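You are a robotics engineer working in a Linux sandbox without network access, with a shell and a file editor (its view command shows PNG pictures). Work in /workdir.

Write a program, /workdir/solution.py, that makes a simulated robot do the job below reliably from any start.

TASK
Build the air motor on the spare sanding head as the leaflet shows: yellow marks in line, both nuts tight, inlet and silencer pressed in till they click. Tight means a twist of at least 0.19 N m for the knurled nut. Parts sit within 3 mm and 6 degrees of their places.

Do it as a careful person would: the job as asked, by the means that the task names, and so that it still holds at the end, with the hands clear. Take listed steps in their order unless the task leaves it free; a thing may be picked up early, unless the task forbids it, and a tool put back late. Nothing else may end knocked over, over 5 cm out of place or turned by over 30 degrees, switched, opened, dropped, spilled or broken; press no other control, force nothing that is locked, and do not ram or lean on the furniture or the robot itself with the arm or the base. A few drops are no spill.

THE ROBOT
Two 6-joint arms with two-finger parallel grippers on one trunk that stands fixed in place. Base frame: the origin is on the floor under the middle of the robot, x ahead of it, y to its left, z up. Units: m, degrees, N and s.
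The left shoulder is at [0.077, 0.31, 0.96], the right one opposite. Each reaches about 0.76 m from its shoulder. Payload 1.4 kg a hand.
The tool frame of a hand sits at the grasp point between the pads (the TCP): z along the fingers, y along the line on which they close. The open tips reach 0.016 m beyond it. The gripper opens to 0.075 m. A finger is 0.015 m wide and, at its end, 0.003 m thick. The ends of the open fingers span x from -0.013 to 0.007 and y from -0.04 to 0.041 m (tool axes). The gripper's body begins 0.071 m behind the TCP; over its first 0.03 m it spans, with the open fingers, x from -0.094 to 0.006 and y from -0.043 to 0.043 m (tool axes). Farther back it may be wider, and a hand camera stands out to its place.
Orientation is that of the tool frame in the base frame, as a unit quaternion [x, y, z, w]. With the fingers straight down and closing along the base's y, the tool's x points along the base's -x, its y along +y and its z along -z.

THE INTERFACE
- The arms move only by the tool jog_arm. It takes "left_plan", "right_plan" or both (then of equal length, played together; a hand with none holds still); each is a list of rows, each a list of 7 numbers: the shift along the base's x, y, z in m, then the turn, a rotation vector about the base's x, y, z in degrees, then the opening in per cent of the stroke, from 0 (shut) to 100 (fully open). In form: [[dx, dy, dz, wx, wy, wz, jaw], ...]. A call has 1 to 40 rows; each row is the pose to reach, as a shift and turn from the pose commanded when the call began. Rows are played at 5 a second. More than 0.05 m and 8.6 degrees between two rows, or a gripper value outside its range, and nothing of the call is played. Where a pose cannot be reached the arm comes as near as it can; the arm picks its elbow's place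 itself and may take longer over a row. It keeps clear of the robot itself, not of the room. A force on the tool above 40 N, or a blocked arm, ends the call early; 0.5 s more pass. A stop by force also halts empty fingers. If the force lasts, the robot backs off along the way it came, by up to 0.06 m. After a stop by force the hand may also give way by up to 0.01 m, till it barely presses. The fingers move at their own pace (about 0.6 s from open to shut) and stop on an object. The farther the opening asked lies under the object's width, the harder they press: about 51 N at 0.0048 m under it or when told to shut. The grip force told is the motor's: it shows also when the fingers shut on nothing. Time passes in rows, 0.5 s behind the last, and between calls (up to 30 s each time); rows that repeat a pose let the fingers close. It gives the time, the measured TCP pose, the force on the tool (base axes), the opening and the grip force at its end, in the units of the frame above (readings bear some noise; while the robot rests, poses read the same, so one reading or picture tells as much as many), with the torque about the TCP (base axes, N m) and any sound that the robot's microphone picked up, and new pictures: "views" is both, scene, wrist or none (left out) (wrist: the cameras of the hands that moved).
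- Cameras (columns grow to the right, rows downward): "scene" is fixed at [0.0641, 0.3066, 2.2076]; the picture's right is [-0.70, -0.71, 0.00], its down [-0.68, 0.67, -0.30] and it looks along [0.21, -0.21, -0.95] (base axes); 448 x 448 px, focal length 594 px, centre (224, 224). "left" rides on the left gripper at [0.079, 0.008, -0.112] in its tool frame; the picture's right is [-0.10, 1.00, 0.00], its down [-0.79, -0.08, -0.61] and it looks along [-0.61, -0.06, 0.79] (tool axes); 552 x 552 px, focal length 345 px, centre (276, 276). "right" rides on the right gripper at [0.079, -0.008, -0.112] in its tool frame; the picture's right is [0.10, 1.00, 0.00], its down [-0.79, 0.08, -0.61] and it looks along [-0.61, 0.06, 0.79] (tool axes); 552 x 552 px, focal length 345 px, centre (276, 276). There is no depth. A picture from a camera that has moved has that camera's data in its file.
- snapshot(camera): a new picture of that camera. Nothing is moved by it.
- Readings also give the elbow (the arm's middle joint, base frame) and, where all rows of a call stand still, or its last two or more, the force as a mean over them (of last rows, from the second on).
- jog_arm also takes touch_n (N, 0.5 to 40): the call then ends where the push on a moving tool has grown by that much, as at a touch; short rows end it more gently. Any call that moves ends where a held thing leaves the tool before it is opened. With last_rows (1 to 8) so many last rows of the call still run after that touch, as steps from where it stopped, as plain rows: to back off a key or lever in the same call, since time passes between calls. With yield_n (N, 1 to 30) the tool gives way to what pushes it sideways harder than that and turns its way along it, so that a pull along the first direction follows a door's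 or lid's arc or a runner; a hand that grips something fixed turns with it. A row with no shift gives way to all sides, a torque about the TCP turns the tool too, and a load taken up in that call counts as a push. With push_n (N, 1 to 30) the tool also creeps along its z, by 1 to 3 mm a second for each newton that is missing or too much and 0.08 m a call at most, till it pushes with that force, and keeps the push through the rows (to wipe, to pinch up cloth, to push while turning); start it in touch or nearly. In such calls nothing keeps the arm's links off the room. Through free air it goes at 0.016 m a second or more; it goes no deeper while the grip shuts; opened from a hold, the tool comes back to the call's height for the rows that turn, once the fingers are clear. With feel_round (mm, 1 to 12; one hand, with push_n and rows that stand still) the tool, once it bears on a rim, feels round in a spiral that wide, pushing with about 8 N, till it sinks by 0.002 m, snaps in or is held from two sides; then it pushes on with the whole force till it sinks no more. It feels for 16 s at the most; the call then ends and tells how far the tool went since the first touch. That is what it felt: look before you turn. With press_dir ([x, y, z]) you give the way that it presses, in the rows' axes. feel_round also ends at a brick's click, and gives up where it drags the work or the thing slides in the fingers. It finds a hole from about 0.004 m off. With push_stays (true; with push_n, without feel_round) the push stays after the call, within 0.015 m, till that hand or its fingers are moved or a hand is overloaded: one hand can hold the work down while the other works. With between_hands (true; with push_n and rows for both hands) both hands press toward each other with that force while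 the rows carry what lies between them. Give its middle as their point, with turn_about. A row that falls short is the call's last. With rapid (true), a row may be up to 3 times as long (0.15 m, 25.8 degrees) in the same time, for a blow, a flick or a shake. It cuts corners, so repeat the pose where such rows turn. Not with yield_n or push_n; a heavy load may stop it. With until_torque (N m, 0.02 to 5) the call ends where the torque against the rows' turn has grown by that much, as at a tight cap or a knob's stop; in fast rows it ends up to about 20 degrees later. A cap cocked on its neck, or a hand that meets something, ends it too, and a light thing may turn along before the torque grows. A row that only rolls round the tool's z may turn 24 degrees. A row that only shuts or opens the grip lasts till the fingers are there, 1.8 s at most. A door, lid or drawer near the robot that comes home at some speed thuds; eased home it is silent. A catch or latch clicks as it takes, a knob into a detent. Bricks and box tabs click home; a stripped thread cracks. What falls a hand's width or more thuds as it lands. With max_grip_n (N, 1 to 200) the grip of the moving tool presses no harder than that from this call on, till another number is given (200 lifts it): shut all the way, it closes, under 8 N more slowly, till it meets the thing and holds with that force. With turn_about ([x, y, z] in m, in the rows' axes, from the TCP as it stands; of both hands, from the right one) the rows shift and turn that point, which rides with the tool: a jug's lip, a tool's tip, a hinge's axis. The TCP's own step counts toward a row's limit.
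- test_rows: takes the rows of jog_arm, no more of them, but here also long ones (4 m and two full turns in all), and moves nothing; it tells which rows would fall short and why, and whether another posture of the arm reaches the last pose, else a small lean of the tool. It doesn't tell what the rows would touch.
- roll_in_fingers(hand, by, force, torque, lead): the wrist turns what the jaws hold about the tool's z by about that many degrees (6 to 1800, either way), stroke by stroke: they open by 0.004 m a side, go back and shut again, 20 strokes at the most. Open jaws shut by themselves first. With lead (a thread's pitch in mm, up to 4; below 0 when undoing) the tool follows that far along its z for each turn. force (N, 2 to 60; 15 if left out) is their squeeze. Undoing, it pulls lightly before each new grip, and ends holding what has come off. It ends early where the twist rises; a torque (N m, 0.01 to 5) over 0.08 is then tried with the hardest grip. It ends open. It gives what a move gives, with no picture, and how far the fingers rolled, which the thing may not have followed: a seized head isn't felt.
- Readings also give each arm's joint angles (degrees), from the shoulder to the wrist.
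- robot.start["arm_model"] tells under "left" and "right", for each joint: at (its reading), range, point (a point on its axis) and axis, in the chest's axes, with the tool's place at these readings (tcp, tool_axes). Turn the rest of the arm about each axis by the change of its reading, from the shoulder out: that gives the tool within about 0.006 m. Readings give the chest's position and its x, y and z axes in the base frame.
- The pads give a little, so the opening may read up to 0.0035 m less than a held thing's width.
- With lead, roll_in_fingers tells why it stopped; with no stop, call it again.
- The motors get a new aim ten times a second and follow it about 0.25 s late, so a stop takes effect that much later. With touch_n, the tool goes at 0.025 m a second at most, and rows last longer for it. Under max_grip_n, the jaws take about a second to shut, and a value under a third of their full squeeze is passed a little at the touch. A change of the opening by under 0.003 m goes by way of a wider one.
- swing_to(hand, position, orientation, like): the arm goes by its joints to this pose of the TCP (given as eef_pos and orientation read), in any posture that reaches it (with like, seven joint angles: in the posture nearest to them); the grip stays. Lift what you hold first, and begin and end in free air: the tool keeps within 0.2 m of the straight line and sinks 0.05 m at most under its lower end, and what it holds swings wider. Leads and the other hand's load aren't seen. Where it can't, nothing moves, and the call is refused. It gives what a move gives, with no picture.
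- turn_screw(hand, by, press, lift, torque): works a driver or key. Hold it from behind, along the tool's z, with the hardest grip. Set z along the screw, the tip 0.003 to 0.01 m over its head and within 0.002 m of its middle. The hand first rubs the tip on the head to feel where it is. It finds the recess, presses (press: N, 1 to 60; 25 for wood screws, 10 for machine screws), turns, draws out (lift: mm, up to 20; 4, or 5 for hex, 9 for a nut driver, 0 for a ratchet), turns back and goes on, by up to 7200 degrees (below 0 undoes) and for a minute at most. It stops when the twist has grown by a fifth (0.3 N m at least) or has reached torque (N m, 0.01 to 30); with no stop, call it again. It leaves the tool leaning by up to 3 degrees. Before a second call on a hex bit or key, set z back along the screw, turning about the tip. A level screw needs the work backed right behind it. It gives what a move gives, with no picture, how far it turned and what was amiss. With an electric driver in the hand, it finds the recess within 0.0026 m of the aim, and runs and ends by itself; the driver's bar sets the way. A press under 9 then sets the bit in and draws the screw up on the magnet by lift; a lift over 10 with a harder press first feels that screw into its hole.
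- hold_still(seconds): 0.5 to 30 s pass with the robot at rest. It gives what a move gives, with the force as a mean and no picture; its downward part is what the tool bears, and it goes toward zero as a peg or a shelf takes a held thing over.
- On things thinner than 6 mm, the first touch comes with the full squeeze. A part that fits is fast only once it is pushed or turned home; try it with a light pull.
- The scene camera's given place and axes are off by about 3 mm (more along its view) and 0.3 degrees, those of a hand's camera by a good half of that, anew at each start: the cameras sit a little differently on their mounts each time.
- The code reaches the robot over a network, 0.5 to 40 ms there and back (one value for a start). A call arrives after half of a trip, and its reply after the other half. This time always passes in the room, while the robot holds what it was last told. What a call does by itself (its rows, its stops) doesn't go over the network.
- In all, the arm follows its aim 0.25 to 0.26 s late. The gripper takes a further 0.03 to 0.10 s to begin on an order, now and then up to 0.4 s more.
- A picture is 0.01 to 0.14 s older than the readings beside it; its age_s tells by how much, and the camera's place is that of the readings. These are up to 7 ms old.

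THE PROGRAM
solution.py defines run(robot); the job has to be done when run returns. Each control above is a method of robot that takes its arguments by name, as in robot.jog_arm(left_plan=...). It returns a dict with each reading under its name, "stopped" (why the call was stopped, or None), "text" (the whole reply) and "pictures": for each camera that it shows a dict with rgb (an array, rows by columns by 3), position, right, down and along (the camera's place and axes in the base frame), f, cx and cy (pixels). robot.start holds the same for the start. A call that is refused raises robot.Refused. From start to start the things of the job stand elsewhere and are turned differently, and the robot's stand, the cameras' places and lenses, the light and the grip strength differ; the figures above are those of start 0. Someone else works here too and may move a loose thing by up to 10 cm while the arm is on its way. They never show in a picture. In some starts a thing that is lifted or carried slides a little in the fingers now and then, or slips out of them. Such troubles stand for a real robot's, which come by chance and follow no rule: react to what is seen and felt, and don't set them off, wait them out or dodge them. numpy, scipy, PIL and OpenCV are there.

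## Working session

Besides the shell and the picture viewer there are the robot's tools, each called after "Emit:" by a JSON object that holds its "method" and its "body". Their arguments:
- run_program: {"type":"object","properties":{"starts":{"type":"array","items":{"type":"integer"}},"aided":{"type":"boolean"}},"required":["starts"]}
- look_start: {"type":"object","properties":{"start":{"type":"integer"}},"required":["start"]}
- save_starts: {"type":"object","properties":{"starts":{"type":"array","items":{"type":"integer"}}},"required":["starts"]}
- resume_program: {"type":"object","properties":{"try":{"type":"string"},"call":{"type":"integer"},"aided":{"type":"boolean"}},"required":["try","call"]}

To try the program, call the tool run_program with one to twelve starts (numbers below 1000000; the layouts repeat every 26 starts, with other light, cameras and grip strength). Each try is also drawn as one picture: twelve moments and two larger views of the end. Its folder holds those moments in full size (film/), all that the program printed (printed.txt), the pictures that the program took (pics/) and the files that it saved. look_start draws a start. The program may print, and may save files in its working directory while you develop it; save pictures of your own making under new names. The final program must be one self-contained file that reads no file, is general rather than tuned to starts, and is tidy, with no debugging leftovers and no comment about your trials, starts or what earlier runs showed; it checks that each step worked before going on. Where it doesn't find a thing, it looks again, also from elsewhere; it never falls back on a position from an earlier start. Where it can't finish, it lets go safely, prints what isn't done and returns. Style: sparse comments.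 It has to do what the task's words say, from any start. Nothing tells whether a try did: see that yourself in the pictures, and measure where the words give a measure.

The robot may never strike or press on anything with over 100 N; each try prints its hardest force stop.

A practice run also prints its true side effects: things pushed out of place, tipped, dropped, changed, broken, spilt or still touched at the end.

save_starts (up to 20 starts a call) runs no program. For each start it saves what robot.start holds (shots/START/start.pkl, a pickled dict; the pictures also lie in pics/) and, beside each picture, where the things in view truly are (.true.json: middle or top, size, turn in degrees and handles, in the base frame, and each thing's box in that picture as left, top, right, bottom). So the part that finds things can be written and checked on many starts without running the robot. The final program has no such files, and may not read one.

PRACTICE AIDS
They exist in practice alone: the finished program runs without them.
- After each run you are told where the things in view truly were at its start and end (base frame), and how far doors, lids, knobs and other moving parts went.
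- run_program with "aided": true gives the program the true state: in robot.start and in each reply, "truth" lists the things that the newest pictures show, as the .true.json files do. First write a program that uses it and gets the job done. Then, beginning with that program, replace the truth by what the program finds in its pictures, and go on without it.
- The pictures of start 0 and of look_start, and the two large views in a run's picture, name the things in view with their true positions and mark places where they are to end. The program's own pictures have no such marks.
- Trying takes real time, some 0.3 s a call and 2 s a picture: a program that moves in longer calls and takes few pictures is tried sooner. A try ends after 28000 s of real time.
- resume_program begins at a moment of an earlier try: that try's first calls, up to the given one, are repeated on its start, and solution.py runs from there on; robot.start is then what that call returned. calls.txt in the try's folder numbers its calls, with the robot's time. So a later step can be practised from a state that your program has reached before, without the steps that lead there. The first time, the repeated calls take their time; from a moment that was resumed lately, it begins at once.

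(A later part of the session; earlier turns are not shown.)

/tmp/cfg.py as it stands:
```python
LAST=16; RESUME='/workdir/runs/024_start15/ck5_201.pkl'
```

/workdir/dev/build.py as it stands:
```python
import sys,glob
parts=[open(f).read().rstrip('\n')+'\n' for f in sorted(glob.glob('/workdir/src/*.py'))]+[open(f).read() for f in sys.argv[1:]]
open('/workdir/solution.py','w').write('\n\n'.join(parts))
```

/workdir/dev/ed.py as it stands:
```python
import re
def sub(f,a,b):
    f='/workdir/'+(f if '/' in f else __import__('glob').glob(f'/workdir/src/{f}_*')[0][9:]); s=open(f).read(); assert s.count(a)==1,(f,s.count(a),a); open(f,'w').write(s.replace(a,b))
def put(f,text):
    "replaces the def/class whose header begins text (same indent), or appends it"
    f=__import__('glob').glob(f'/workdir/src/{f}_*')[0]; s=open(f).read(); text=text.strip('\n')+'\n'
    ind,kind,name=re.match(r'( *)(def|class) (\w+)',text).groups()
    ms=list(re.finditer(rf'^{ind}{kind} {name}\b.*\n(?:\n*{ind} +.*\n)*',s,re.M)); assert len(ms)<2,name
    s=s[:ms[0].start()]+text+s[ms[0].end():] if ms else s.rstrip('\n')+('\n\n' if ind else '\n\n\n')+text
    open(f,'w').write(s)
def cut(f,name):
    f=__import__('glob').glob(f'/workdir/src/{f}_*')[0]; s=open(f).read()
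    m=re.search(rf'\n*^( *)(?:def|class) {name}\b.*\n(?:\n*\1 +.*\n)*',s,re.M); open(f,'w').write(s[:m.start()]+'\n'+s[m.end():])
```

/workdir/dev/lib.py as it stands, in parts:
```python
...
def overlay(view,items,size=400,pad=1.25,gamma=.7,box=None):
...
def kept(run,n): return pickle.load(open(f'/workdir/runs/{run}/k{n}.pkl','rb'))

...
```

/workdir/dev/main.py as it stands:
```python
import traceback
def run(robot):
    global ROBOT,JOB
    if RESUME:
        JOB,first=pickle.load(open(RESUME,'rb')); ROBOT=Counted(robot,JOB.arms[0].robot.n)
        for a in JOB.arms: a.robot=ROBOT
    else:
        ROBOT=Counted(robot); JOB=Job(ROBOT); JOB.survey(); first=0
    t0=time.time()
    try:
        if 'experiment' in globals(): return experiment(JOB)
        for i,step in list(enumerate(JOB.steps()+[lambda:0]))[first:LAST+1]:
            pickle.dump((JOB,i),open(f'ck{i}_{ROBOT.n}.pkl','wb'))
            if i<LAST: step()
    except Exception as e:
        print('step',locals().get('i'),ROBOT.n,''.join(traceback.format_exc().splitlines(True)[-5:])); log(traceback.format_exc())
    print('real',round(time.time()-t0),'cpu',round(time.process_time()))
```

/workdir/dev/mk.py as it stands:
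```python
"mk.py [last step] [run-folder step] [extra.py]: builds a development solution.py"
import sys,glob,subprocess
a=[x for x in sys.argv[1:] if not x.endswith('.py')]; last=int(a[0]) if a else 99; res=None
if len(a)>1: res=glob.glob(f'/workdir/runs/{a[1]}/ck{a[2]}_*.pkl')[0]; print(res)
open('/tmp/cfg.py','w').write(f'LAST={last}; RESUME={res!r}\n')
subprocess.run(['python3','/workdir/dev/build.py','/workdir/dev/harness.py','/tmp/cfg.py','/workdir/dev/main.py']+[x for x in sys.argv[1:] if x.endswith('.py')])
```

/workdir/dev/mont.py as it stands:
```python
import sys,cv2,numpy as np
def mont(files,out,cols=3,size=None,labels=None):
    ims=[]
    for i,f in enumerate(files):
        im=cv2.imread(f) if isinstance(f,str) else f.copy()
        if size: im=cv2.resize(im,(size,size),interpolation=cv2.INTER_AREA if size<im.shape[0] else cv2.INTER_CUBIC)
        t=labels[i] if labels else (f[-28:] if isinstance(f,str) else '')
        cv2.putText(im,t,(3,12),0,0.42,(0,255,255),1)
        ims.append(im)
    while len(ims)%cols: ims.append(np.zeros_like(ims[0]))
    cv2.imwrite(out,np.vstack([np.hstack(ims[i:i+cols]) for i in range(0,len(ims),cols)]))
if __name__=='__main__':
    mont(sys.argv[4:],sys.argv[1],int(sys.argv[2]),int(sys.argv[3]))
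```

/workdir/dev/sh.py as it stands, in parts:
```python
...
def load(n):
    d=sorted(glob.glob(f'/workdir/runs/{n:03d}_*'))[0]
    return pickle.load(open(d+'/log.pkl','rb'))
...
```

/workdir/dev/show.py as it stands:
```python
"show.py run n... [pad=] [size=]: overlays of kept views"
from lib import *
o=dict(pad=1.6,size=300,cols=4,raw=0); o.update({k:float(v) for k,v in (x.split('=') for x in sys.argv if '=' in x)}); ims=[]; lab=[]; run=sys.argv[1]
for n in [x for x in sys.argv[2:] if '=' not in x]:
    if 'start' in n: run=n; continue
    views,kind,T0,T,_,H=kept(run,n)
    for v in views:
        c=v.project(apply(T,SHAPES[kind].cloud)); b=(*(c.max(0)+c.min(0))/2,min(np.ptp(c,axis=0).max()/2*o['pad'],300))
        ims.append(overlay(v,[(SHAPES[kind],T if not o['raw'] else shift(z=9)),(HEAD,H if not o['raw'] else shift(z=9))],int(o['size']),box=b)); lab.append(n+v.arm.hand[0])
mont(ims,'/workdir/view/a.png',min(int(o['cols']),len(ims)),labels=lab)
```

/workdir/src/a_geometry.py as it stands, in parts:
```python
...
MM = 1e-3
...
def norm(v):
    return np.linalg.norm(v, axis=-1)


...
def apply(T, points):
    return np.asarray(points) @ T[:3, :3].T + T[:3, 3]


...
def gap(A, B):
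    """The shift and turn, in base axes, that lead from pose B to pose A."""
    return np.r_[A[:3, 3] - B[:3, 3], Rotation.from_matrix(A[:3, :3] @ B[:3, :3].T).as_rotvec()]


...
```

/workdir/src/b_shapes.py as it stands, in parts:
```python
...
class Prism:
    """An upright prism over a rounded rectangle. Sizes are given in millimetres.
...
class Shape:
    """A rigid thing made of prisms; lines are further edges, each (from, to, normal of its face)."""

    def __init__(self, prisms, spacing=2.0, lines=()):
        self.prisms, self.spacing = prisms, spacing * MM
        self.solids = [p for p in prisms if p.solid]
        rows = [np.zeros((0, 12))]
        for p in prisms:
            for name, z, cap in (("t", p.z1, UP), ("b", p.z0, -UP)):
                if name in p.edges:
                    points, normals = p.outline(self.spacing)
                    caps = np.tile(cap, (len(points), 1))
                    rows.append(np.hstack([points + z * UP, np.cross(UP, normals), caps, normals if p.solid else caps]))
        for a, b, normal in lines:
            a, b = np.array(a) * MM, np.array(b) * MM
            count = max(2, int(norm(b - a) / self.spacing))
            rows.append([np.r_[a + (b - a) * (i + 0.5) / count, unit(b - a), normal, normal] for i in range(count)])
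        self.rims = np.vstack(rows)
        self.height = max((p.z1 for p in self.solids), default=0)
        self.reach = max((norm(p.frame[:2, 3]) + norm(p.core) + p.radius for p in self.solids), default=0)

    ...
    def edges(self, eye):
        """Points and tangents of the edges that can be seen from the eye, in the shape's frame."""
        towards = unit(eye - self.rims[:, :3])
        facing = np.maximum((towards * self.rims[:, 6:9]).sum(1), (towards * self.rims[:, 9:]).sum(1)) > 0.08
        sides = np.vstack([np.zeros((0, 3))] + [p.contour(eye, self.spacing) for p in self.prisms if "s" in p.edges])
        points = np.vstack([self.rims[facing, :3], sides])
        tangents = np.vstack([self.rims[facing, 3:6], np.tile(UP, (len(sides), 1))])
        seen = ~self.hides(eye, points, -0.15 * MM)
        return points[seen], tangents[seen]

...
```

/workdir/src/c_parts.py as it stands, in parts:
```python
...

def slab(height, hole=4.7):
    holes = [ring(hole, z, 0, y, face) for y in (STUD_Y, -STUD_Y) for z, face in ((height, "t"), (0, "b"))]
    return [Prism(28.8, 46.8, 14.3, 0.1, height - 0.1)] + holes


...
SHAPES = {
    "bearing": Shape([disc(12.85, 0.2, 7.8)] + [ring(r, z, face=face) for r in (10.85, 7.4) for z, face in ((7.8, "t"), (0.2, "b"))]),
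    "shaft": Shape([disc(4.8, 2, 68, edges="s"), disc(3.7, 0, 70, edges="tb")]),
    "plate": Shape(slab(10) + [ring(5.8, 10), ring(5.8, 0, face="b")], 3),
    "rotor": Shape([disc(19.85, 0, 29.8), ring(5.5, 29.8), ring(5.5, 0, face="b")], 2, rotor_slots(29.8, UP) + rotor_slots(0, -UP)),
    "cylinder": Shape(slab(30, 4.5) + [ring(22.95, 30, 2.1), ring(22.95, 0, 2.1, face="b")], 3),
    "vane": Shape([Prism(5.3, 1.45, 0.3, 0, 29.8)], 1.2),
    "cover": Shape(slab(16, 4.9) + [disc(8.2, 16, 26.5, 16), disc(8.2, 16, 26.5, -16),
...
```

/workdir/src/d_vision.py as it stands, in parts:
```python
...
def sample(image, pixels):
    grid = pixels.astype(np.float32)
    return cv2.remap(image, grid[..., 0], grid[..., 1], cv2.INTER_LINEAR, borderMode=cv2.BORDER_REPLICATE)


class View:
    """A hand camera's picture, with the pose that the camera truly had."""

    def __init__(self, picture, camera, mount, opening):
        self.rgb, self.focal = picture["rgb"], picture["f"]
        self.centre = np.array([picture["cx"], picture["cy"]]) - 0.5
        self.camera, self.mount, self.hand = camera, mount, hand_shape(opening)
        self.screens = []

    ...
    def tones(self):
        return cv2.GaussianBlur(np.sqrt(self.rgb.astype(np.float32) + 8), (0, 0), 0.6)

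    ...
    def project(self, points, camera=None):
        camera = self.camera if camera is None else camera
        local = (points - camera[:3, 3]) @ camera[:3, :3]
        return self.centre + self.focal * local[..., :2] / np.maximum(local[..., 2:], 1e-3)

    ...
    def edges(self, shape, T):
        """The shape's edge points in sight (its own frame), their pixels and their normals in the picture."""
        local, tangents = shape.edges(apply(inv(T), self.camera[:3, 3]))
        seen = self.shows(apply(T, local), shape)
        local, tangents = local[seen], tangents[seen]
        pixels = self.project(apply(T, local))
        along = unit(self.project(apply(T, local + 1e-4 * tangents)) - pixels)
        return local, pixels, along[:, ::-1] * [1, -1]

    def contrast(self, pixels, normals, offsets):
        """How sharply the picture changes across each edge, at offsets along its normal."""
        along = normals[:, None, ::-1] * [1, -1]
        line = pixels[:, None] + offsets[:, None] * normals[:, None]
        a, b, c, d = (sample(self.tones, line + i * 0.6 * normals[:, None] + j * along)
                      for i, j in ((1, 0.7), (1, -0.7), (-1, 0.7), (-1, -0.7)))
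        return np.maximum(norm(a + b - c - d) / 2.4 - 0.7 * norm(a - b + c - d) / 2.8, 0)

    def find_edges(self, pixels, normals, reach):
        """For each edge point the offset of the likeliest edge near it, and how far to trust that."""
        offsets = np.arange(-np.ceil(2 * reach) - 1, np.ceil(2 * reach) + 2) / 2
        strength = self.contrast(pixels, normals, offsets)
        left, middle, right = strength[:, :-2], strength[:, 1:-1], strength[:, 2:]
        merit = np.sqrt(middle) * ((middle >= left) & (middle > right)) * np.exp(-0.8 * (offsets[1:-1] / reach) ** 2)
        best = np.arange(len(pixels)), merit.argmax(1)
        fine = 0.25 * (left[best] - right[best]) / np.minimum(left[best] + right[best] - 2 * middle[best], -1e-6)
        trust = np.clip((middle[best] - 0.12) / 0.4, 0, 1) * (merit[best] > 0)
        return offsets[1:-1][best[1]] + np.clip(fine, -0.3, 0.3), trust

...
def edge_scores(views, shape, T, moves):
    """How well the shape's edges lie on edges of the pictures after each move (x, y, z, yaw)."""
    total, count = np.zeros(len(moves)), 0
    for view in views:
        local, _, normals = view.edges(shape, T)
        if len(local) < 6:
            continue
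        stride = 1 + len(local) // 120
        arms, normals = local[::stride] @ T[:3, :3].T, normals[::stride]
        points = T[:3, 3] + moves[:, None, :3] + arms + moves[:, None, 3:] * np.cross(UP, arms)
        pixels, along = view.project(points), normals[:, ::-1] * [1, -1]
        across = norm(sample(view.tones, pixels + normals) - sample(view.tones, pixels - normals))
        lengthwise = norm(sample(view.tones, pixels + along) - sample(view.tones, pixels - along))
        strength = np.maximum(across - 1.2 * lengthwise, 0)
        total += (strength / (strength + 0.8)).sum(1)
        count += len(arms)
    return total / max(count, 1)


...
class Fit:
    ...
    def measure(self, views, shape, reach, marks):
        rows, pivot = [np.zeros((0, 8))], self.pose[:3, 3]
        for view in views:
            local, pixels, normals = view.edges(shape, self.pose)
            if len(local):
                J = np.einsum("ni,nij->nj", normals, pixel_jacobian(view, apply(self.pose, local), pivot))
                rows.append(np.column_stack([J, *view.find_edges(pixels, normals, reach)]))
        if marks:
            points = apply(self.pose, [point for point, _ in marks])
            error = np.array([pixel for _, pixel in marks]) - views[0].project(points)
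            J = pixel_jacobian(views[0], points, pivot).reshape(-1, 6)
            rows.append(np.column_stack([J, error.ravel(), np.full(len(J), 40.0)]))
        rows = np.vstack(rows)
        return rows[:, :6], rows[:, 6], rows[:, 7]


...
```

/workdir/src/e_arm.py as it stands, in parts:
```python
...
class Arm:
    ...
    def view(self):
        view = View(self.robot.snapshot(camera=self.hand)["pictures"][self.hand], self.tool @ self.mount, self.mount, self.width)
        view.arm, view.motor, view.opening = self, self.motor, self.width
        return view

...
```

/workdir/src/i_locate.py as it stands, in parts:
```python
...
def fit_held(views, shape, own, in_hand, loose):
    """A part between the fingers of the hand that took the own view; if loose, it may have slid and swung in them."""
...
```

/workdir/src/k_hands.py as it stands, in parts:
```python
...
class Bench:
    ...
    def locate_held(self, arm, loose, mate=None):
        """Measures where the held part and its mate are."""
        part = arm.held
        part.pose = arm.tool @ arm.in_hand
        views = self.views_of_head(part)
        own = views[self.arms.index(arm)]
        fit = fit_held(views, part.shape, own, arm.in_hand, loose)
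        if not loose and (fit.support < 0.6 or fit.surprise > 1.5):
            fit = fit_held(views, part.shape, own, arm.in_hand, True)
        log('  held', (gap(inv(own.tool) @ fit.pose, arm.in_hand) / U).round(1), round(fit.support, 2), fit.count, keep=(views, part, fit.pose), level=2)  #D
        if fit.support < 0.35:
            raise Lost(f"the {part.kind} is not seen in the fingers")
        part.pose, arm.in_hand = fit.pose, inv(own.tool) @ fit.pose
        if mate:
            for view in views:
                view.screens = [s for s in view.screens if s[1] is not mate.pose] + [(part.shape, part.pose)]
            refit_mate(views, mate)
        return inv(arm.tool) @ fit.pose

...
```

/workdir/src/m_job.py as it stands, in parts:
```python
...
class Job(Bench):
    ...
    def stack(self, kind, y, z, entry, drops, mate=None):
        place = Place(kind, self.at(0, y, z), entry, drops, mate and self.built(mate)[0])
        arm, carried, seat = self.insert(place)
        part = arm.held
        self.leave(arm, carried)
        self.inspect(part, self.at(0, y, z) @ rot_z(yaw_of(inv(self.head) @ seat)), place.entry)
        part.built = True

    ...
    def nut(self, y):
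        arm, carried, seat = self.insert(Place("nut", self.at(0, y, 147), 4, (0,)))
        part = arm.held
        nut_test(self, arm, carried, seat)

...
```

Emit:
{"method": "resume_program", "body": {"try": "024_start15", "call": 201, "aided": true}}

```text
start 15: the program ran to its end; ended at 459 s after 58 calls; force stops 0; side effects: am vane2 is still touched; picture: runs/029_start15/film.png
truly, at the start (base frame, m): ball bearing middle [0.44, 0.323, 0.744], turned -78.0 degrees; ball bearing middle [0.389, -0.302, 0.744], turned -44.0 degrees; motor shaft middle [0.626, 0.251, 0.781], turned -100.0 degrees; end plate middle [0.529, 0.136, 0.745], turned -86.0 degrees; end plate middle [0.506, -0.254, 0.745], turned -163.0 degrees; rotor middle [0.289, 0.087, 0.755], turned -82.0 degrees; motor cylinder middle [0.392, 0.231, 0.755], turned 106.0 degrees; vane middle [0.532, 0.317, 0.761], turned -100.0 degrees; vane middle [0.564, 0.311, 0.761], turned -100.0 degrees; vane middle [0.595, 0.306, 0.761], turned -100.0 degrees; vane middle [0.627, 0.301, 0.761], turned -100.0 degrees; vane middle [0.658, 0.296, 0.761], turned -100.0 degrees; motor cover middle [0.332, -0.1, 0.754], turned -41.0 degrees; washer middle [0.464, -0.339, 0.757], turned -94.0 degrees; washer middle [0.461, -0.382, 0.757], turned -94.0 degrees; knurled nut middle [0.375, -0.229, 0.749], turned -125.0 degrees
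truly, at the end (base frame, m): ball bearing middle [0.389, -0.302, 0.744], turned -44.0 degrees; motor shaft middle [0.49, -0.052, 0.833], turned -114.0 degrees; end plate middle [0.529, 0.136, 0.745], turned -86.0 degrees; end plate middle [0.49, -0.052, 0.815], turned -89.0 degrees; rotor middle [0.49, -0.051, 0.835], turned -74.0 degrees; motor cylinder middle [0.49, -0.052, 0.835], turned -90.0 degrees; vane middle [0.532, 0.317, 0.761], turned -100.0 degrees; vane middle [0.563, 0.312, 0.761], turned -100.0 degrees; vane middle [0.476, -0.051, 0.864], turned -148.0 degrees; motor cover middle [0.332, -0.1, 0.754], turned -41.0 degrees; washer middle [0.464, -0.339, 0.757], turned -94.0 degrees; washer middle [0.461, -0.382, 0.757], turned -94.0 degrees; knurled nut middle [0.375, -0.229, 0.749], turned -125.0 degrees; knurled nut middle [0.368, -0.425, 0.749], turned 63.0 degrees; air inlet middle [0.496, -0.466, 0.762], turned -17.0 degrees; silencer middle [0.38, -0.354, 0.764], turned -43.0 degrees
step 5 259     carried, entry = self.engage(arm, entry, min(6 * MM, place.entry - drop), place.mate)
                     ~~~~~~~~~~~^^^^^^^^^^^^^^^^^^^^^^^^^^^^^^^^^^^^^^^^^^^^^^^^^^^^^^^^^
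  File "solution.py", line 1577, in engage
    raise Failure(f"the {part.kind} did not go in")
sol.Failure: the vane did not go in

real 253 cpu 5
```

```bash
cd /workdir/dev; ./lg 029_start15 0 999 2 | grep -e engage -e mate -e held | paste - - - | cut -c1-150; python3 show.py 029_start15 $(./lg 029_start15 0 999 1 | grep engage | cut -d' ' -f1 | sed -n '2p;4p;9p') pad=2.2 size=330 cols=3
```

```text
213 held [-2.2 -.2 .2 0 -2.1 .2] .85 85	213 mate [-.1 0 .2 -.1 -.3 -.5] .76 397	213 engage [-.4 2.3 -11.1 1.6 1.1 -.3]
217 held [-1.1 0 .9 -.1 -1.9 .1] .79 76	217 mate [.2 0 0 0 0 .4] .8 258	217 engage [.6 .1 1.1 1.4 .8 .7]
221 held [.3 0 -.5 0 .7 -.1] .69 74	221 mate [.1 0 0 0 0 -.2] .8 247	221 engage [1.8 -2.4 1. -.8 -.8 0]
225 held [-.4 0 .4 0 -.9 -.1] .74 73	225 mate [0 -.1 -.1 0 -.1 .7] .8 231	225 engage [.2 -.6 1. .5 .5 .8]
229 held [-.4 0 .3 .1 -.8 .1] .79 75	229 mate [.1 .1 .1 0 -.1 -2.4] .72 293	229 engage [1.2 1.7 .7 .6 .1 -2.]
233 held [-.2 0 .2 0 -.4 .1] .68 74	233 mate [-.1 -.2 -.1 0 -.1 1.9] .81 211	233 engage [1.5 -1.2 1. .2 .2 2.3]
237 held [.1 0 -.2 .1 .1 0] .64 73	237 mate [.1 .1 0 0 0 -.5] .8 227	237 engage [1.5 -1.2 .9 -.3 -.4 -.2]
241 held [-.3 0 .2 -.1 -.6 0] .68 74	241 mate [0 0 0 0 -.1 -.5] .78 225	241 engage [.6 .2 1. .5 .1 -.3]
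245 held [-.9 0 .8 -.1 -1.5 -.1] .76 75	245 mate [0 -.1 0 0 -.1 .4] .8 212	245 engage [.4 .1 1.1 1.2 .6 .7]
249 held [-.3 0 .1 -.1 -.5 0] .74 70	249 mate [.1 0 0 0 0 -.3] .81 202	249 engage [.7 -.7 1.2 .3 0 -.2]
253 held [-.5 -.1 .4 0 -.9 -.1] .72 71	253 mate [-.1 .1 0 0 -.1 -.2] .81 224	253 engage [.6 .3 1.4 .6 .2 -.2]
257 held [-.2 0 .2 0 0 -.2] .68 73	257 mate [0 0 0 0 0 .2] .79 200	257 engage [2. -1.1 1.2 -.3 -.4 .3]
```

View /workdir/view/a.png

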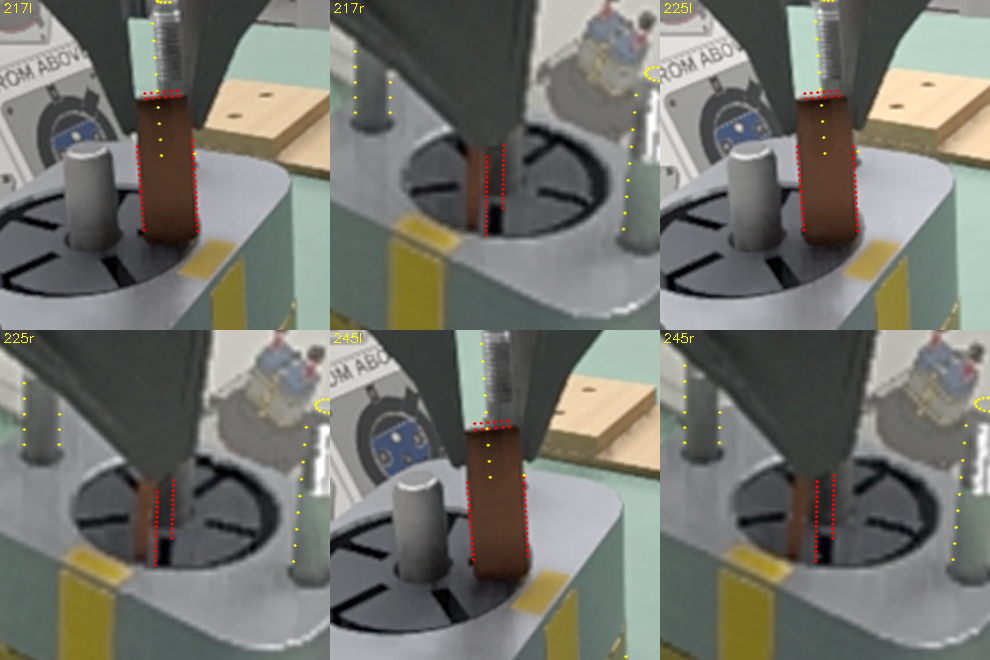

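```bash
cd /workdir/dev; python3 - <<'E'
from ed import *
sub('b','''each (from, to, normal of its face)."""

    def __init__(self, prisms, spacing=2.0, lines=()):
        self.prisms, self.spacing = prisms, spacing * MM''','''each (from, to, normal of its face).

    With a tint, a direction in colour space, only the outline counts, where that tint falls off outward.
    """

    def __init__(self, prisms, spacing=2.0, lines=(), tint=None):
        self.prisms, self.spacing, self.tint = prisms, spacing * MM, tint''')
sub('b','''        facing = np.maximum((towards * self.rims[:, 6:9]).sum(1), (towards * self.rims[:, 9:]).sum(1)) > 0.08
''','''        cap, side = (towards * self.rims[:, 6:9]).sum(1), (towards * self.rims[:, 9:]).sum(1)
        facing = np.maximum(cap, side) > 0.08
        if self.tint is not None and self.solids:
            facing &= cap * side < 0
''')
sub('c','"vane": Shape([Prism(5.3, 1.45, 0.3, 0, 29.8)], 1.2),','"vane": Shape([Prism(5.3, 1.45, 0.3, 0, 29.8)], 1.2, tint=BROWN),')
sub('c','''

def slab(''','''BROWN = np.array([1.0, -1.4, 0.4], np.float32)


def slab(''')
sub('d','''        return local, pixels, along[:, ::-1] * [1, -1]
''','''        normals = along[:, ::-1] * [1, -1]
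        outward = ((pixels - self.project(apply(T, shape.centre))) * normals).sum(1, keepdims=True) >= 0
        return local, pixels, np.where(outward, normals, -normals)
''')
sub('b','''        self.height = max(''','''        self.centre = self.rims[:, :3].mean(0) if len(self.rims) else np.zeros(3)
        self.height = max(''')
sub('d','def contrast(self, pixels, normals, offsets):','def contrast(self, pixels, normals, offsets, tint):')
sub('d','np.maximum(norm(a + b - c - d) / 2.4 - 0.7 * norm(a - b + c - d) / 2.8, 0)','np.maximum(change(c + d - a - b, tint) / 2.4 - 0.25 * np.abs(change(a - b + c - d, tint)), 0)')
sub('d','def find_edges(self, pixels, normals, reach):','def find_edges(self, pixels, normals, reach, tint=None):')
sub('d','self.contrast(pixels, normals, offsets)','self.contrast(pixels, normals, offsets, tint)')
sub('d','view.find_edges(pixels, normals, reach)','view.find_edges(pixels, normals, reach, shape.tint)')
sub('d','''        across = norm(sample(view.tones, pixels + normals) - sample(view.tones, pixels - normals))
        lengthwise = norm(sample(view.tones, pixels + along) - sample(view.tones, pixels - along))
        strength = np.maximum(across - 1.2 * lengthwise, 0)''','''        across, lengthwise = (change(sample(view.tones, pixels - d) - sample(view.tones, pixels + d), shape.tint) for d in (normals, along))
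        strength = np.maximum(across - 1.2 * np.abs(lengthwise), 0)''')
sub('d','''class View:''','''def change(difference, tint):
    return norm(difference) if tint is None else difference @ tint


class View:''')
E
cat > t1.py <<'E'
from lib import *
for run in ('029_start15','027_start15','021_start15','024_start15'):
  for f in sorted(glob.glob(f'../runs/{run}/k*.pkl')):
    views,kind,T0,T,ih,H=pickle.load(open(f,'rb'))
    if kind!='vane' or not ih: continue
    own=min(views,key=lambda v:v.opening); out=[]
    for loose in (0,1): F=fit_held(views,SHAPES[kind],own,ih[0],loose); out+=[(gap(F.pose,T)[:3]/MM).round(1),round(F.support,2),F.count]
    print(f[8:11],f[-7:-4],*out)
E
python3 t1.py | sed -E 's/  */ /g' | awk 'NR<20 || NR%5==0'
```

```text
029 213 [-1.8 2.8 -1.1] 0.67 82 [-1.7 3. 0.7] 0.76 75
029 217 [-0.7 1.3 -0.5] 0.52 67 [-2.1 4. 0.3] 0.79 69
029 221 [ 0.2 -0.2 -0.7] 0.45 66 [-1.7 3.3 -0. ] 0.83 70
029 225 [-0.2 0.6 -0.3] 0.51 64 [-1.9 3.6 -0. ] 0.88 68
029 229 [-0.1 0.6 -0.4] 0.46 67 [-2.3 4.3 -0.2] 0.73 70
029 233 [0. 0.3 0. ] 0.45 70 [-2.1 4.4 0.3] 0.7 69
029 237 [ 0.2 0. -0.5] 0.44 66 [-2. 3.9 -0. ] 0.78 70
029 241 [-0.1 0.5 -0.5] 0.48 66 [-2.3 4.4 0.1] 0.75 70
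029 245 [-0.5 1.2 -0. ] 0.46 66 [-2.7 5.2 0.4] 0.78 70
029 249 [-0.2 0.5 -0.3] 0.44 66 [-2.9 5.3 0.6] 0.81 69
029 253 [-0.4 0.9 -0.5] 0.46 67 [-2.9 5.6 0.8] 0.73 69
029 257 [0. 0.3 0. ] 0.41 66 [-2.8 5.9 0.7] 0.67 70
027 214 [-0.1 -1.2 -0.7] 0.65 96 [-0. 0.9 -0.5] 0.71 96
027 217 [-0.2 0.2 -0.2] 0.59 39 [-0.3 2.4 0.3] 0.62 41
027 235 [ 2.1 0. -2. ] 0.38 80 [-1.9 -0.4 0.9] 0.69 83
027 239 [-0. -0. -0.2] 0.67 36 [-0. -0.1 -0.8] 0.74 34
027 258 [-0.7 -0.5 -1.6] 0.45 63 [-0.6 -0.5 0.9] 0.6 56
027 262 [ 0.2 0.4 -0.1] 0.54 42 [ 0.2 0.3 -0. ] 0.6 42
027 281 [ 0.5 0.1 -1.3] 0.5 85 [0.4 0.1 0.9] 0.73 82
027 285 [0.5 0.1 0.1] 0.41 30 [0.3 0.2 0.1] 0.38 30
021 293 [-0.1 -0.2 0.4] 0.42 52 [2.1 0.5 0.6] 0.59 71
021 319 [0.3 0.3 0.5] 0.46 63 [0. 0.4 1.2] 0.58 62
021 364 [0. 0.2 0.1] 0.59 64 [-0.1 0.9 -0.2] 0.44 74
021 402 [0.2 0.2 1.1] 0.51 57 [-0.1 0.3 1.3] 0.51 57
021 439 [-0.1 0.1 0.6] 0.45 62 [-0.6 0. 1. ] 0.51 62
021 475 [-0. 0.2 0.4] 0.5 63 [-0.8 -0. 0.6] 0.61 63
021 511 [0.1 0.3 0. ] 0.53 65 [-1.1 -0.2 0.7] 0.53 65
021 547 [0.3 0.2 0.2] 0.51 62 [ 1.4 0.6 -0. ] 0.47 68
024 219 [ 0. -0.1 -0. ] 0.59 37 [0.2 1.3 0.1] 0.71 37
024 285 [-0.2 -0.3 0.1] 0.28 44 [ 2.6 2.7 -3.9] 0.43 46
024 305 [-0.1 -0.2 -0. ] 0.39 56 [ 2.9 2.9 -4.4] 0.52 55
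```

```bash
cd /workdir/dev; cat > t2.py <<'E'
from lib import *
ims=[]
for run,n in (('029_start15',217),('027_start15',235),('021_start15',439),('024_start15',305)):
    views,kind,T0,T,ih,H=kept(run,n); own=min(views,key=lambda v:v.opening); F=fit_held(views,SHAPES[kind],own,ih[0],1)
    for v in views:
        c=v.project(apply(T,SHAPES[kind].cloud)); b=(*(c.max(0)+c.min(0))/2,np.ptp(c,axis=0).max()/2*1.5)
        ims.append(overlay(v,[(SHAPES[kind],F.pose)],250,box=b)); t=np.clip(100+60*(v.tones@BROWN),0,255); v.rgb=np.dstack([t]*3); ims.append(overlay(v,[(SHAPES[kind],F.pose)],250,gamma=1,box=b))
mont(ims,'/workdir/view/a.png',4)
E
python3 t2.py
```

```text
(no output)
```

View /workdir/view/a.png

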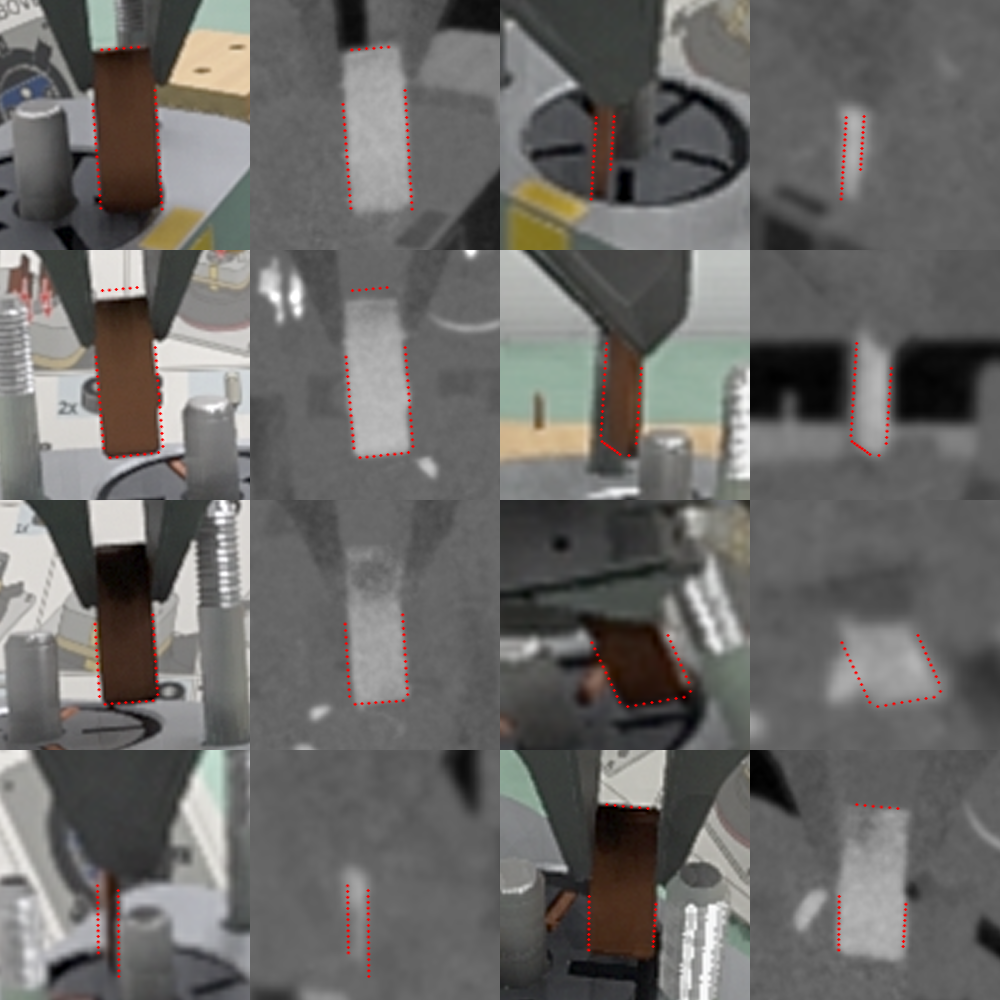

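```bash
cd /workdir/dev; python3 - <<'E'
from ed import *
put('d','''
def change(difference, tint):
    return norm(difference) if tint is None else np.sqrt(norm(difference) * np.maximum(2 * difference @ tint, 0))
''')
sub('d','0.25 * np.abs(change(a - b + c - d, tint))','0.25 * norm(a - b + c - d)')
sub('d','''        across, lengthwise = (change(sample(view.tones, pixels - d) - sample(view.tones, pixels + d), shape.tint) for d in (normals, along))
        strength = np.maximum(across - 1.2 * np.abs(lengthwise), 0)''','''        across, lengthwise = (sample(view.tones, pixels - d) - sample(view.tones, pixels + d) for d in (normals, along))
        strength = np.maximum(change(across, shape.tint) - 1.2 * norm(lengthwise), 0)''')
E
python3 t1.py | sed -E 's/  */ /g' | awk 'NR<3 || NR>11&&NR<20 || NR%6==0'
```

```text
029 213 [-1.8 3. -0.4] 0.86 77 [-1.8 3. -0.1] 0.84 78
029 217 [-2.1 3.8 -0.2] 0.83 66 [-2.2 3.9 0.1] 0.9 72
029 233 [-0.2 0.5 -0.8] 0.51 67 [-2.2 4.2 0.2] 0.85 71
029 257 [-0.3 0.8 -0.9] 0.46 69 [-2.9 5.8 1.3] 0.75 79
027 214 [-0. -0.3 -0.6] 0.79 96 [-0.1 -0.7 0.5] 0.85 93
027 217 [-0. 0.2 -0.3] 0.77 39 [-0. -0.1 -0.3] 0.76 39
027 235 [ 2.5 0.1 -1.7] 0.45 80 [-0.9 -0.3 0.4] 0.68 81
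027 239 [ 0.1 0. -0.8] 0.93 34 [ 0.2 -0. -0.8] 0.95 34
027 258 [-0.6 -0.4 -1.6] 0.52 63 [-0.5 0. 1. ] 0.89 56
027 262 [ 0.1 -0.3 -0. ] 0.62 42 [ 4.1 2.1 -0.6] 0.66 63
027 281 [-0.1 0.1 -0.5] 0.84 85 [ 0.1 -0. -0.4] 0.87 86
021 290 [1.8 0.4 0.6] 0.47 54 [ 0.1 -0.1 1.2] 0.66 51
021 319 [0. 0.2 0.3] 0.6 63 [ 0.6 0.4 -0.2] 0.65 75
021 367 [-0.1 0.2 -0.4] 0.79 67 [-0.2 0.5 -0.7] 0.82 67
021 411 [-0. 0.1 -0.4] 0.8 65 [ 0.2 -0. -0.4] 0.79 64
021 462 [-0. 0.1 0.2] 0.7 65 [ 1.1 0.5 -0.1] 0.7 65
021 508 [-0.1 0.2 -0. ] 0.45 47 [-2.7 -0.9 0.9] 0.71 65
021 547 [0.5 0.3 0.1] 0.53 68 [ 2.2 0.9 -0.4] 0.57 68
024 238 [-0.1 0.1 -0.6] 0.63 74 [ 0. 0.1 -0.3] 0.7 72
024 293 [ 0.1 0.1 -0.1] 0.4 55 [ 3.1 3. -4.6] 0.75 55
024 317 [-1.9 -1.9 2.7] 0.34 55 [ 1.4 1.6 -1.7] 0.74 55
```

```bash
cd /workdir/dev; python3 - <<'E'
from ed import *
sub('k','''        if not loose and (fit.support < 0.6 or fit.surprise > 1.5):
            fit = fit_held(views, part.shape, own, arm.in_hand, True)''','''        if not loose and (fit.support < 0.75 or fit.surprise > 1.5):
            fit = max(fit, fit_held(views, part.shape, own, arm.in_hand, True), key=lambda f: f.support)''')
sub('dev/main.py',"        for a in JOB.arms: a.robot=ROBOT","        for a in JOB.arms: a.robot=ROBOT\n        for t in JOB.things: t.shape.__dict__.setdefault('tint',None)")
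E
python3 mk.py 16 024_start15 5
```

```text
/workdir/runs/024_start15/ck5_201.pkl
```

Emit:
{"method": "resume_program", "body": {"try": "024_start15", "call": 201, "aided": true}}

```text
start 15: the program ran to its end; ended at 1265 s after 513 calls; force stops 0; side effects: none; picture: runs/030_start15/film.png
truly, at the start (base frame, m): ball bearing middle [0.44, 0.323, 0.744], turned -78.0 degrees; ball bearing middle [0.389, -0.302, 0.744], turned -44.0 degrees; motor shaft middle [0.626, 0.251, 0.781], turned -100.0 degrees; end plate middle [0.529, 0.136, 0.745], turned -86.0 degrees; end plate middle [0.506, -0.254, 0.745], turned -163.0 degrees; rotor middle [0.289, 0.087, 0.755], turned -82.0 degrees; motor cylinder middle [0.392, 0.231, 0.755], turned 106.0 degrees; vane middle [0.532, 0.317, 0.761], turned -100.0 degrees; vane middle [0.564, 0.311, 0.761], turned -100.0 degrees; vane middle [0.595, 0.306, 0.761], turned -100.0 degrees; vane middle [0.627, 0.301, 0.761], turned -100.0 degrees; vane middle [0.658, 0.296, 0.761], turned -100.0 degrees; motor cover middle [0.332, -0.1, 0.754], turned -41.0 degrees; washer middle [0.464, -0.339, 0.757], turned -94.0 degrees; washer middle [0.461, -0.382, 0.757], turned -94.0 degrees; knurled nut middle [0.375, -0.229, 0.749], turned -125.0 degrees
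truly, at the end (base frame, m): end plate middle [0.49, -0.052, 0.855], turned -90.0 degrees; end plate middle [0.49, -0.052, 0.815], turned -89.0 degrees; motor cylinder middle [0.49, -0.052, 0.835], turned -90.0 degrees; motor cover middle [0.49, -0.052, 0.873], turned -89.0 degrees; washer middle [0.49, -0.088, 0.877], turned -94.0 degrees; washer middle [0.49, -0.016, 0.877], turned -95.0 degrees; knurled nut middle [0.375, -0.229, 0.749], turned -125.0 degrees; knurled nut middle [0.49, -0.016, 0.886], turned 150.0 degrees; air inlet middle [0.496, -0.466, 0.762], turned -17.0 degrees; silencer middle [0.38, -0.354, 0.764], turned -43.0 degrees; leaflet middle [0.711, -0.074, 0.873], turned -96.0 degrees; vane block middle [0.59, 0.285, 0.754], turned -99.0 degrees; parts board middle [0.53, -0.366, 0.75], turned -94.0 degrees
step 15 714     return self._answer()
           ~~~~~~~~~~~~^^
Refused: row 2 steps farther than a row can; nothing moved

real 1437 cpu 32
```

```bash
cd /workdir/dev; ./lg 030_start15 0 999 1 | grep -v -e 'pick miss' -e slide -e width | awk '!/stroke/ && !s || /stroke/ {print} /stroke/{s=1}' | cut -c1-110; ./lg 030_start15 470 999 1 | grep inspect | awk '{printf "%s ",$5}'; tail -12 ../runs/030_start15/log.txt | head -5; ls ../runs/030_start15/ck*
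```

```text
201 FETCH vane [.585 .308 .749] left 1.75 pitch 40
213 engage [1. -.7 -11. -1.1 -.5 1.2]
217 engage [.5 .1 9.1 -.5 -.1 -3.2]
217 turn rotor -147 -13
223 inspect [.2 -.4 .8 .9 .7 .4] 1.0 18
223 FETCH vane [.622 .3 .746] left 1.72 pitch 45
238 engage [4.3 -.4 -13. .3 -.2 3.7]
242 engage [1.7 -1.4 14.9 -.3 -1.4 -2.6]
242 turn rotor -90 -70
248 inspect [.2 -.3 1.1 .6 .6 .2] .59 18
248 FETCH vane [.561 .311 .746] left 1.71 pitch 50
262 engage [5.3 -3.8 -8.3 -.3 -.1 3.4]
266 engage [2.8 -1.4 12.5 -.2 -1.6 6.3]
270 engage [6.8 .5 3.4 -.3 -.7 18.2]
272 STOP None ['left hand out of reach, approached as far as the arm can: row 10 (row 10: the arm would meet t
275 engage [-4.1 -.5 .7 3.9 2.7 -20.9]
279 engage [3.1 -1.1 12.4 0 -1.2 5.9]
283 engage [5.1 .1 3.4 -.1 -.4 13.3]
285 STOP None ['left hand out of reach, approached as far as the arm can: row 9 (row 9: the arm would meet the
288 engage [-.2 -2.3 -6.3 3.3 -1.6 -19.6]
292 engage [.6 2.7 -.1 .2 -.2 -4.6]
296 engage [-.3 -.4 .2 -.1 .6 -.4]
300 engage [4.9 1.3 .1 -.1 .7 12.]
304 engage [-.4 -1.6 6.3 .1 -.4 -6.5]
304 turn rotor -87 -73
310 inspect [.3 -.3 .4 .6 .8 0] .83 19
310 FETCH vane [.527 .317 .747] left 1.69 pitch 50
324 engage [6. -2.2 -13.3 -.9 .1 5.1]
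328 engage [.9 -1.9 13.9 -.2 -1.3 -1.6]
328 turn rotor -83 -77
334 inspect [.2 -.1 .8 .1 .6 .2] .88 18
334 FETCH vane [.652 .297 .747] left 1.67 pitch 45
347 engage [5.6 -.7 -10 -.2 .4 1.]
351 engage [1.1 -1.3 12.5 -.2 -.9 .1]
351 turn rotor -85 0
357 inspect [-.2 .1 .5 -.2 -.4 -.1] .9 19
357 FETCH plate [.529 .136 .74] left 1.04 pitch 35
371 engage [3.1 -.7 -3.5 -.8 -.9 .1]
374 engage [.3 -.2 12.6 -.6 -.3 .3]
380 inspect [-.6 0 .4 -.1 .1 0] .93 298
380 FETCH bearing [.389 -.302 .74] right 1.85 pitch 30
395 engage [-.7 .7 -11.3 .5 -.9 0]
398 engage [-.4 1. -1.1 -.2 .2 0]
402 engage [-1.4 -.2 -1.2 -.2 .3 0]
406 engage [1.5 .2 7.1 .5 -.4 0]
411 inspect [-.9 0 .4 -.4 .2 .1] .81 233
411 FETCH cover [.332 -.1 .74] left 1.51 pitch 40
425 engage [4.3 -1. -2.5 -.5 -1.5 .4]
429 engage [.6 -.5 9.4 -.5 -.2 .5]
435 inspect [-.2 -.5 .4 .1 .1 .8] .73 468
435 FETCH washer [.461 -.382 .756] right 1.83 pitch 35
450 engage [-2.7 -1.1 -6.7 0 .1 0]
453 engage [3.1 1.3 2.3 .2 .3 0]
457 engage [2.3 2.4 1.8 -.6 1.4 0]
461 engage [1.8 2.3 .8 -.2 -.5 0]
465 engage [-.3 0 8. -.1 .4 0]
472 inspect [-.4 -.1 .3 -.2 -.5 -.1] .91 75
472 FETCH washer [.46 -.338 .756] right 1.86 pitch 25
484 engage [1.5 .5 -7.9 .4 -1.2 0]
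487 engage [.9 .1 8.2 .1 -.5 0]
493 inspect [0 -.1 .5 0 -.5 -.1] .97 75
493 FETCH nut [.368 -.425 .74] right 1.83 pitch 35
505 engage [1.4 -1.1 -9.9 .3 -.8 0]
508 engage [.5 .4 5.1 .7 -1. 0]
508 range [-65, -60, -55, -50, -45, -40, -35, -30, -25, -20, -15, -10, -5, 0, 5, 10, 15, 20, 25, 30, 35, 40, 4
509 stroke 0 65 strain [.9 1.1 -1.7 1.8 -1.3 -1.6] Mz .06 z .1458 .0244 []
516 stroke 1 200 strain [1.2 .9 0 .6 -.8 -1.1] Mz .08 z .149 .0235 []
523 stroke 2 335 strain [.8 1.3 -1.4 1.6 -.8 -1.8] Mz .07 z .1474 .0235 []
530 stroke 3 470 strain [1.1 1.1 -.9 1.2 -.7 -1.] Mz .06 z .1473 .0234 []
537 stroke 4 605 strain [1.3 .9 -.2 .9 -1.1 -1.8] Mz .05 z .1467 .0238 []
544 stroke 5 740 strain [.9 1.4 -1.8 2.1 -.9 -1.7] Mz .08 z .1462 .0242 []
551 stroke 6 875 strain [.9 1.1 -.9 1.5 -.5 -1.6] Mz .07 z .1463 .0238 []
558 stroke 7 1010 strain [1.5 1.2 -1.5 2. -.7 -1.1] Mz .06 z .145 .0236 []
565 stroke 8 1145 strain [1.2 1.4 -1.5 2. -.9 -1.7] Mz .07 z .1461 .0237 []
572 stroke 9 1280 strain [1.2 1.4 -1.8 2.2 -.7 -1.2] Mz .1 z .1448 .0238 []
579 stroke 10 1415 strain [1.4 1. -.5 1.2 -.5 -1.4] Mz .09 z .1442 .0238 []
586 stroke 11 1550 strain [1.2 1.2 -1.1 1.6 -.9 -1.6] Mz .05 z .1433 .0235 []
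593 stroke 12 1685 strain [1.4 1.2 -1.4 2. -.8 -1.7] Mz .04 z .1431 .0238 []
600 stroke 13 1820 strain [1.3 .8 .5 .5 -.9 -1.8] Mz .13 z .1434 .0237 []
607 stroke 14 1955 strain [1. 1.1 -.9 1.3 -1. -1.9] Mz .06 z .1423 .0234 []
614 stroke 15 2090 strain [1.1 1.1 -.6 1.2 -.5 -1.4] Mz .05 z .1433 .0237 []
621 stroke 16 2225 strain [1.1 1.2 -1.1 1.8 -.7 -1.9] Mz .04 z .142 .0238 []
628 stroke 17 2360 strain [1.3 1. -.6 1.3 -1.3 -2.] Mz .18 z .14 .0242 []
635 stroke 18 2495 strain [1.4 1.4 -1.6 2.3 -.9 -2.7] Mz .27 z .1414 .0238 []
643 stroke 19 2630 strain [-.3 .2 0 .4 0 -1.] Mz .02 z .1479 .0 []
651 stroke 20 2765 strain [-.1 .2 .1 .1 -.9 -1.4] Mz .07 z .1476 .0002 []
659 stroke 21 2900 strain [-.2 .2 .1 .2 .1 -.9] Mz .06 z .1465 .0001 []
666 stroke 22 3035 strain [2.8 .8 -.5 2. .4 -1.5] Mz .26 z .14 .0227 []
674 stroke 23 3170 strain [-.2 .2 .1 .1 -.7 -.8] Mz .03 z .1477 .0 []
682 stroke 24 3305 strain [-.1 .2 .1 .1 -.9 -1.2] Mz .06 z .1475 .0 []
689 stroke 25 3440 strain [2.5 .9 -.6 2. .5 -1.2] Mz .22 z .1407 .0221 []
696 stroke 26 3575 strain [2.7 .8 0 1.5 .3 -1.6] Mz .18 z .1412 .0218 []
703 stroke 27 3710 strain [2.7 1. -.8 2.1 .2 -1.5] Mz .24 z .1409 .0223 []
711 stroke 28 3845 strain [0 .2 .1 .1 -.6 -.7] Mz .05 z .1471 .0 []
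.3 .5 7.4 6.8 6.2 6.1 5.6 5.1 4.8 4.3 3.8 3.4 2.7 2.6 2.2 1.5 1.4 1. .5 0 -.1 -.1 -.1 -.2 -.1 -.1 -.1 -.1 -.1 -.1   File "solution.py", line 662, in call
    reply = control(**arguments)
  File "solution.py", line 1806, in g
    s.n+=1; r=f(**a)
              ~^^^^^
../runs/030_start15/ck10_357.pkl
../runs/030_start15/ck11_380.pkl
../runs/030_start15/ck12_411.pkl
../runs/030_start15/ck13_435.pkl
../runs/030_start15/ck14_472.pkl
../runs/030_start15/ck15_493.pkl
../runs/030_start15/ck5_201.pkl
../runs/030_start15/ck6_223.pkl
../runs/030_start15/ck7_248.pkl
../runs/030_start15/ck8_310.pkl
../runs/030_start15/ck9_334.pkl
```

```bash
cd /workdir/dev
./lg 030_start15 270 273 | grep STOP; ./lg 030_start15 449 466 2 | grep -e held; python3 show.py 030_start15 450 453 457 398 pad=2.5 size=250 cols=4
```

```text
272 STOP None ['left hand out of reach, approached as far as the arm can: row 10 (row 10: the arm would meet the other arm; short by .008 m and 1.0 degrees)']
450 held [-1.4 .2 4.1 0 -.2 0] .69 63
453 held [-.8 -.2 -1.5 .3 -.9 -.2] .72 55
457 held [1. -.1 -1.8 -.1 -2.2 0] .87 46
461 held [1. 0 -1.9 -.2 .1 .2] .93 42
465 held [-.1 0 0 0 -.7 0] .77 29
```

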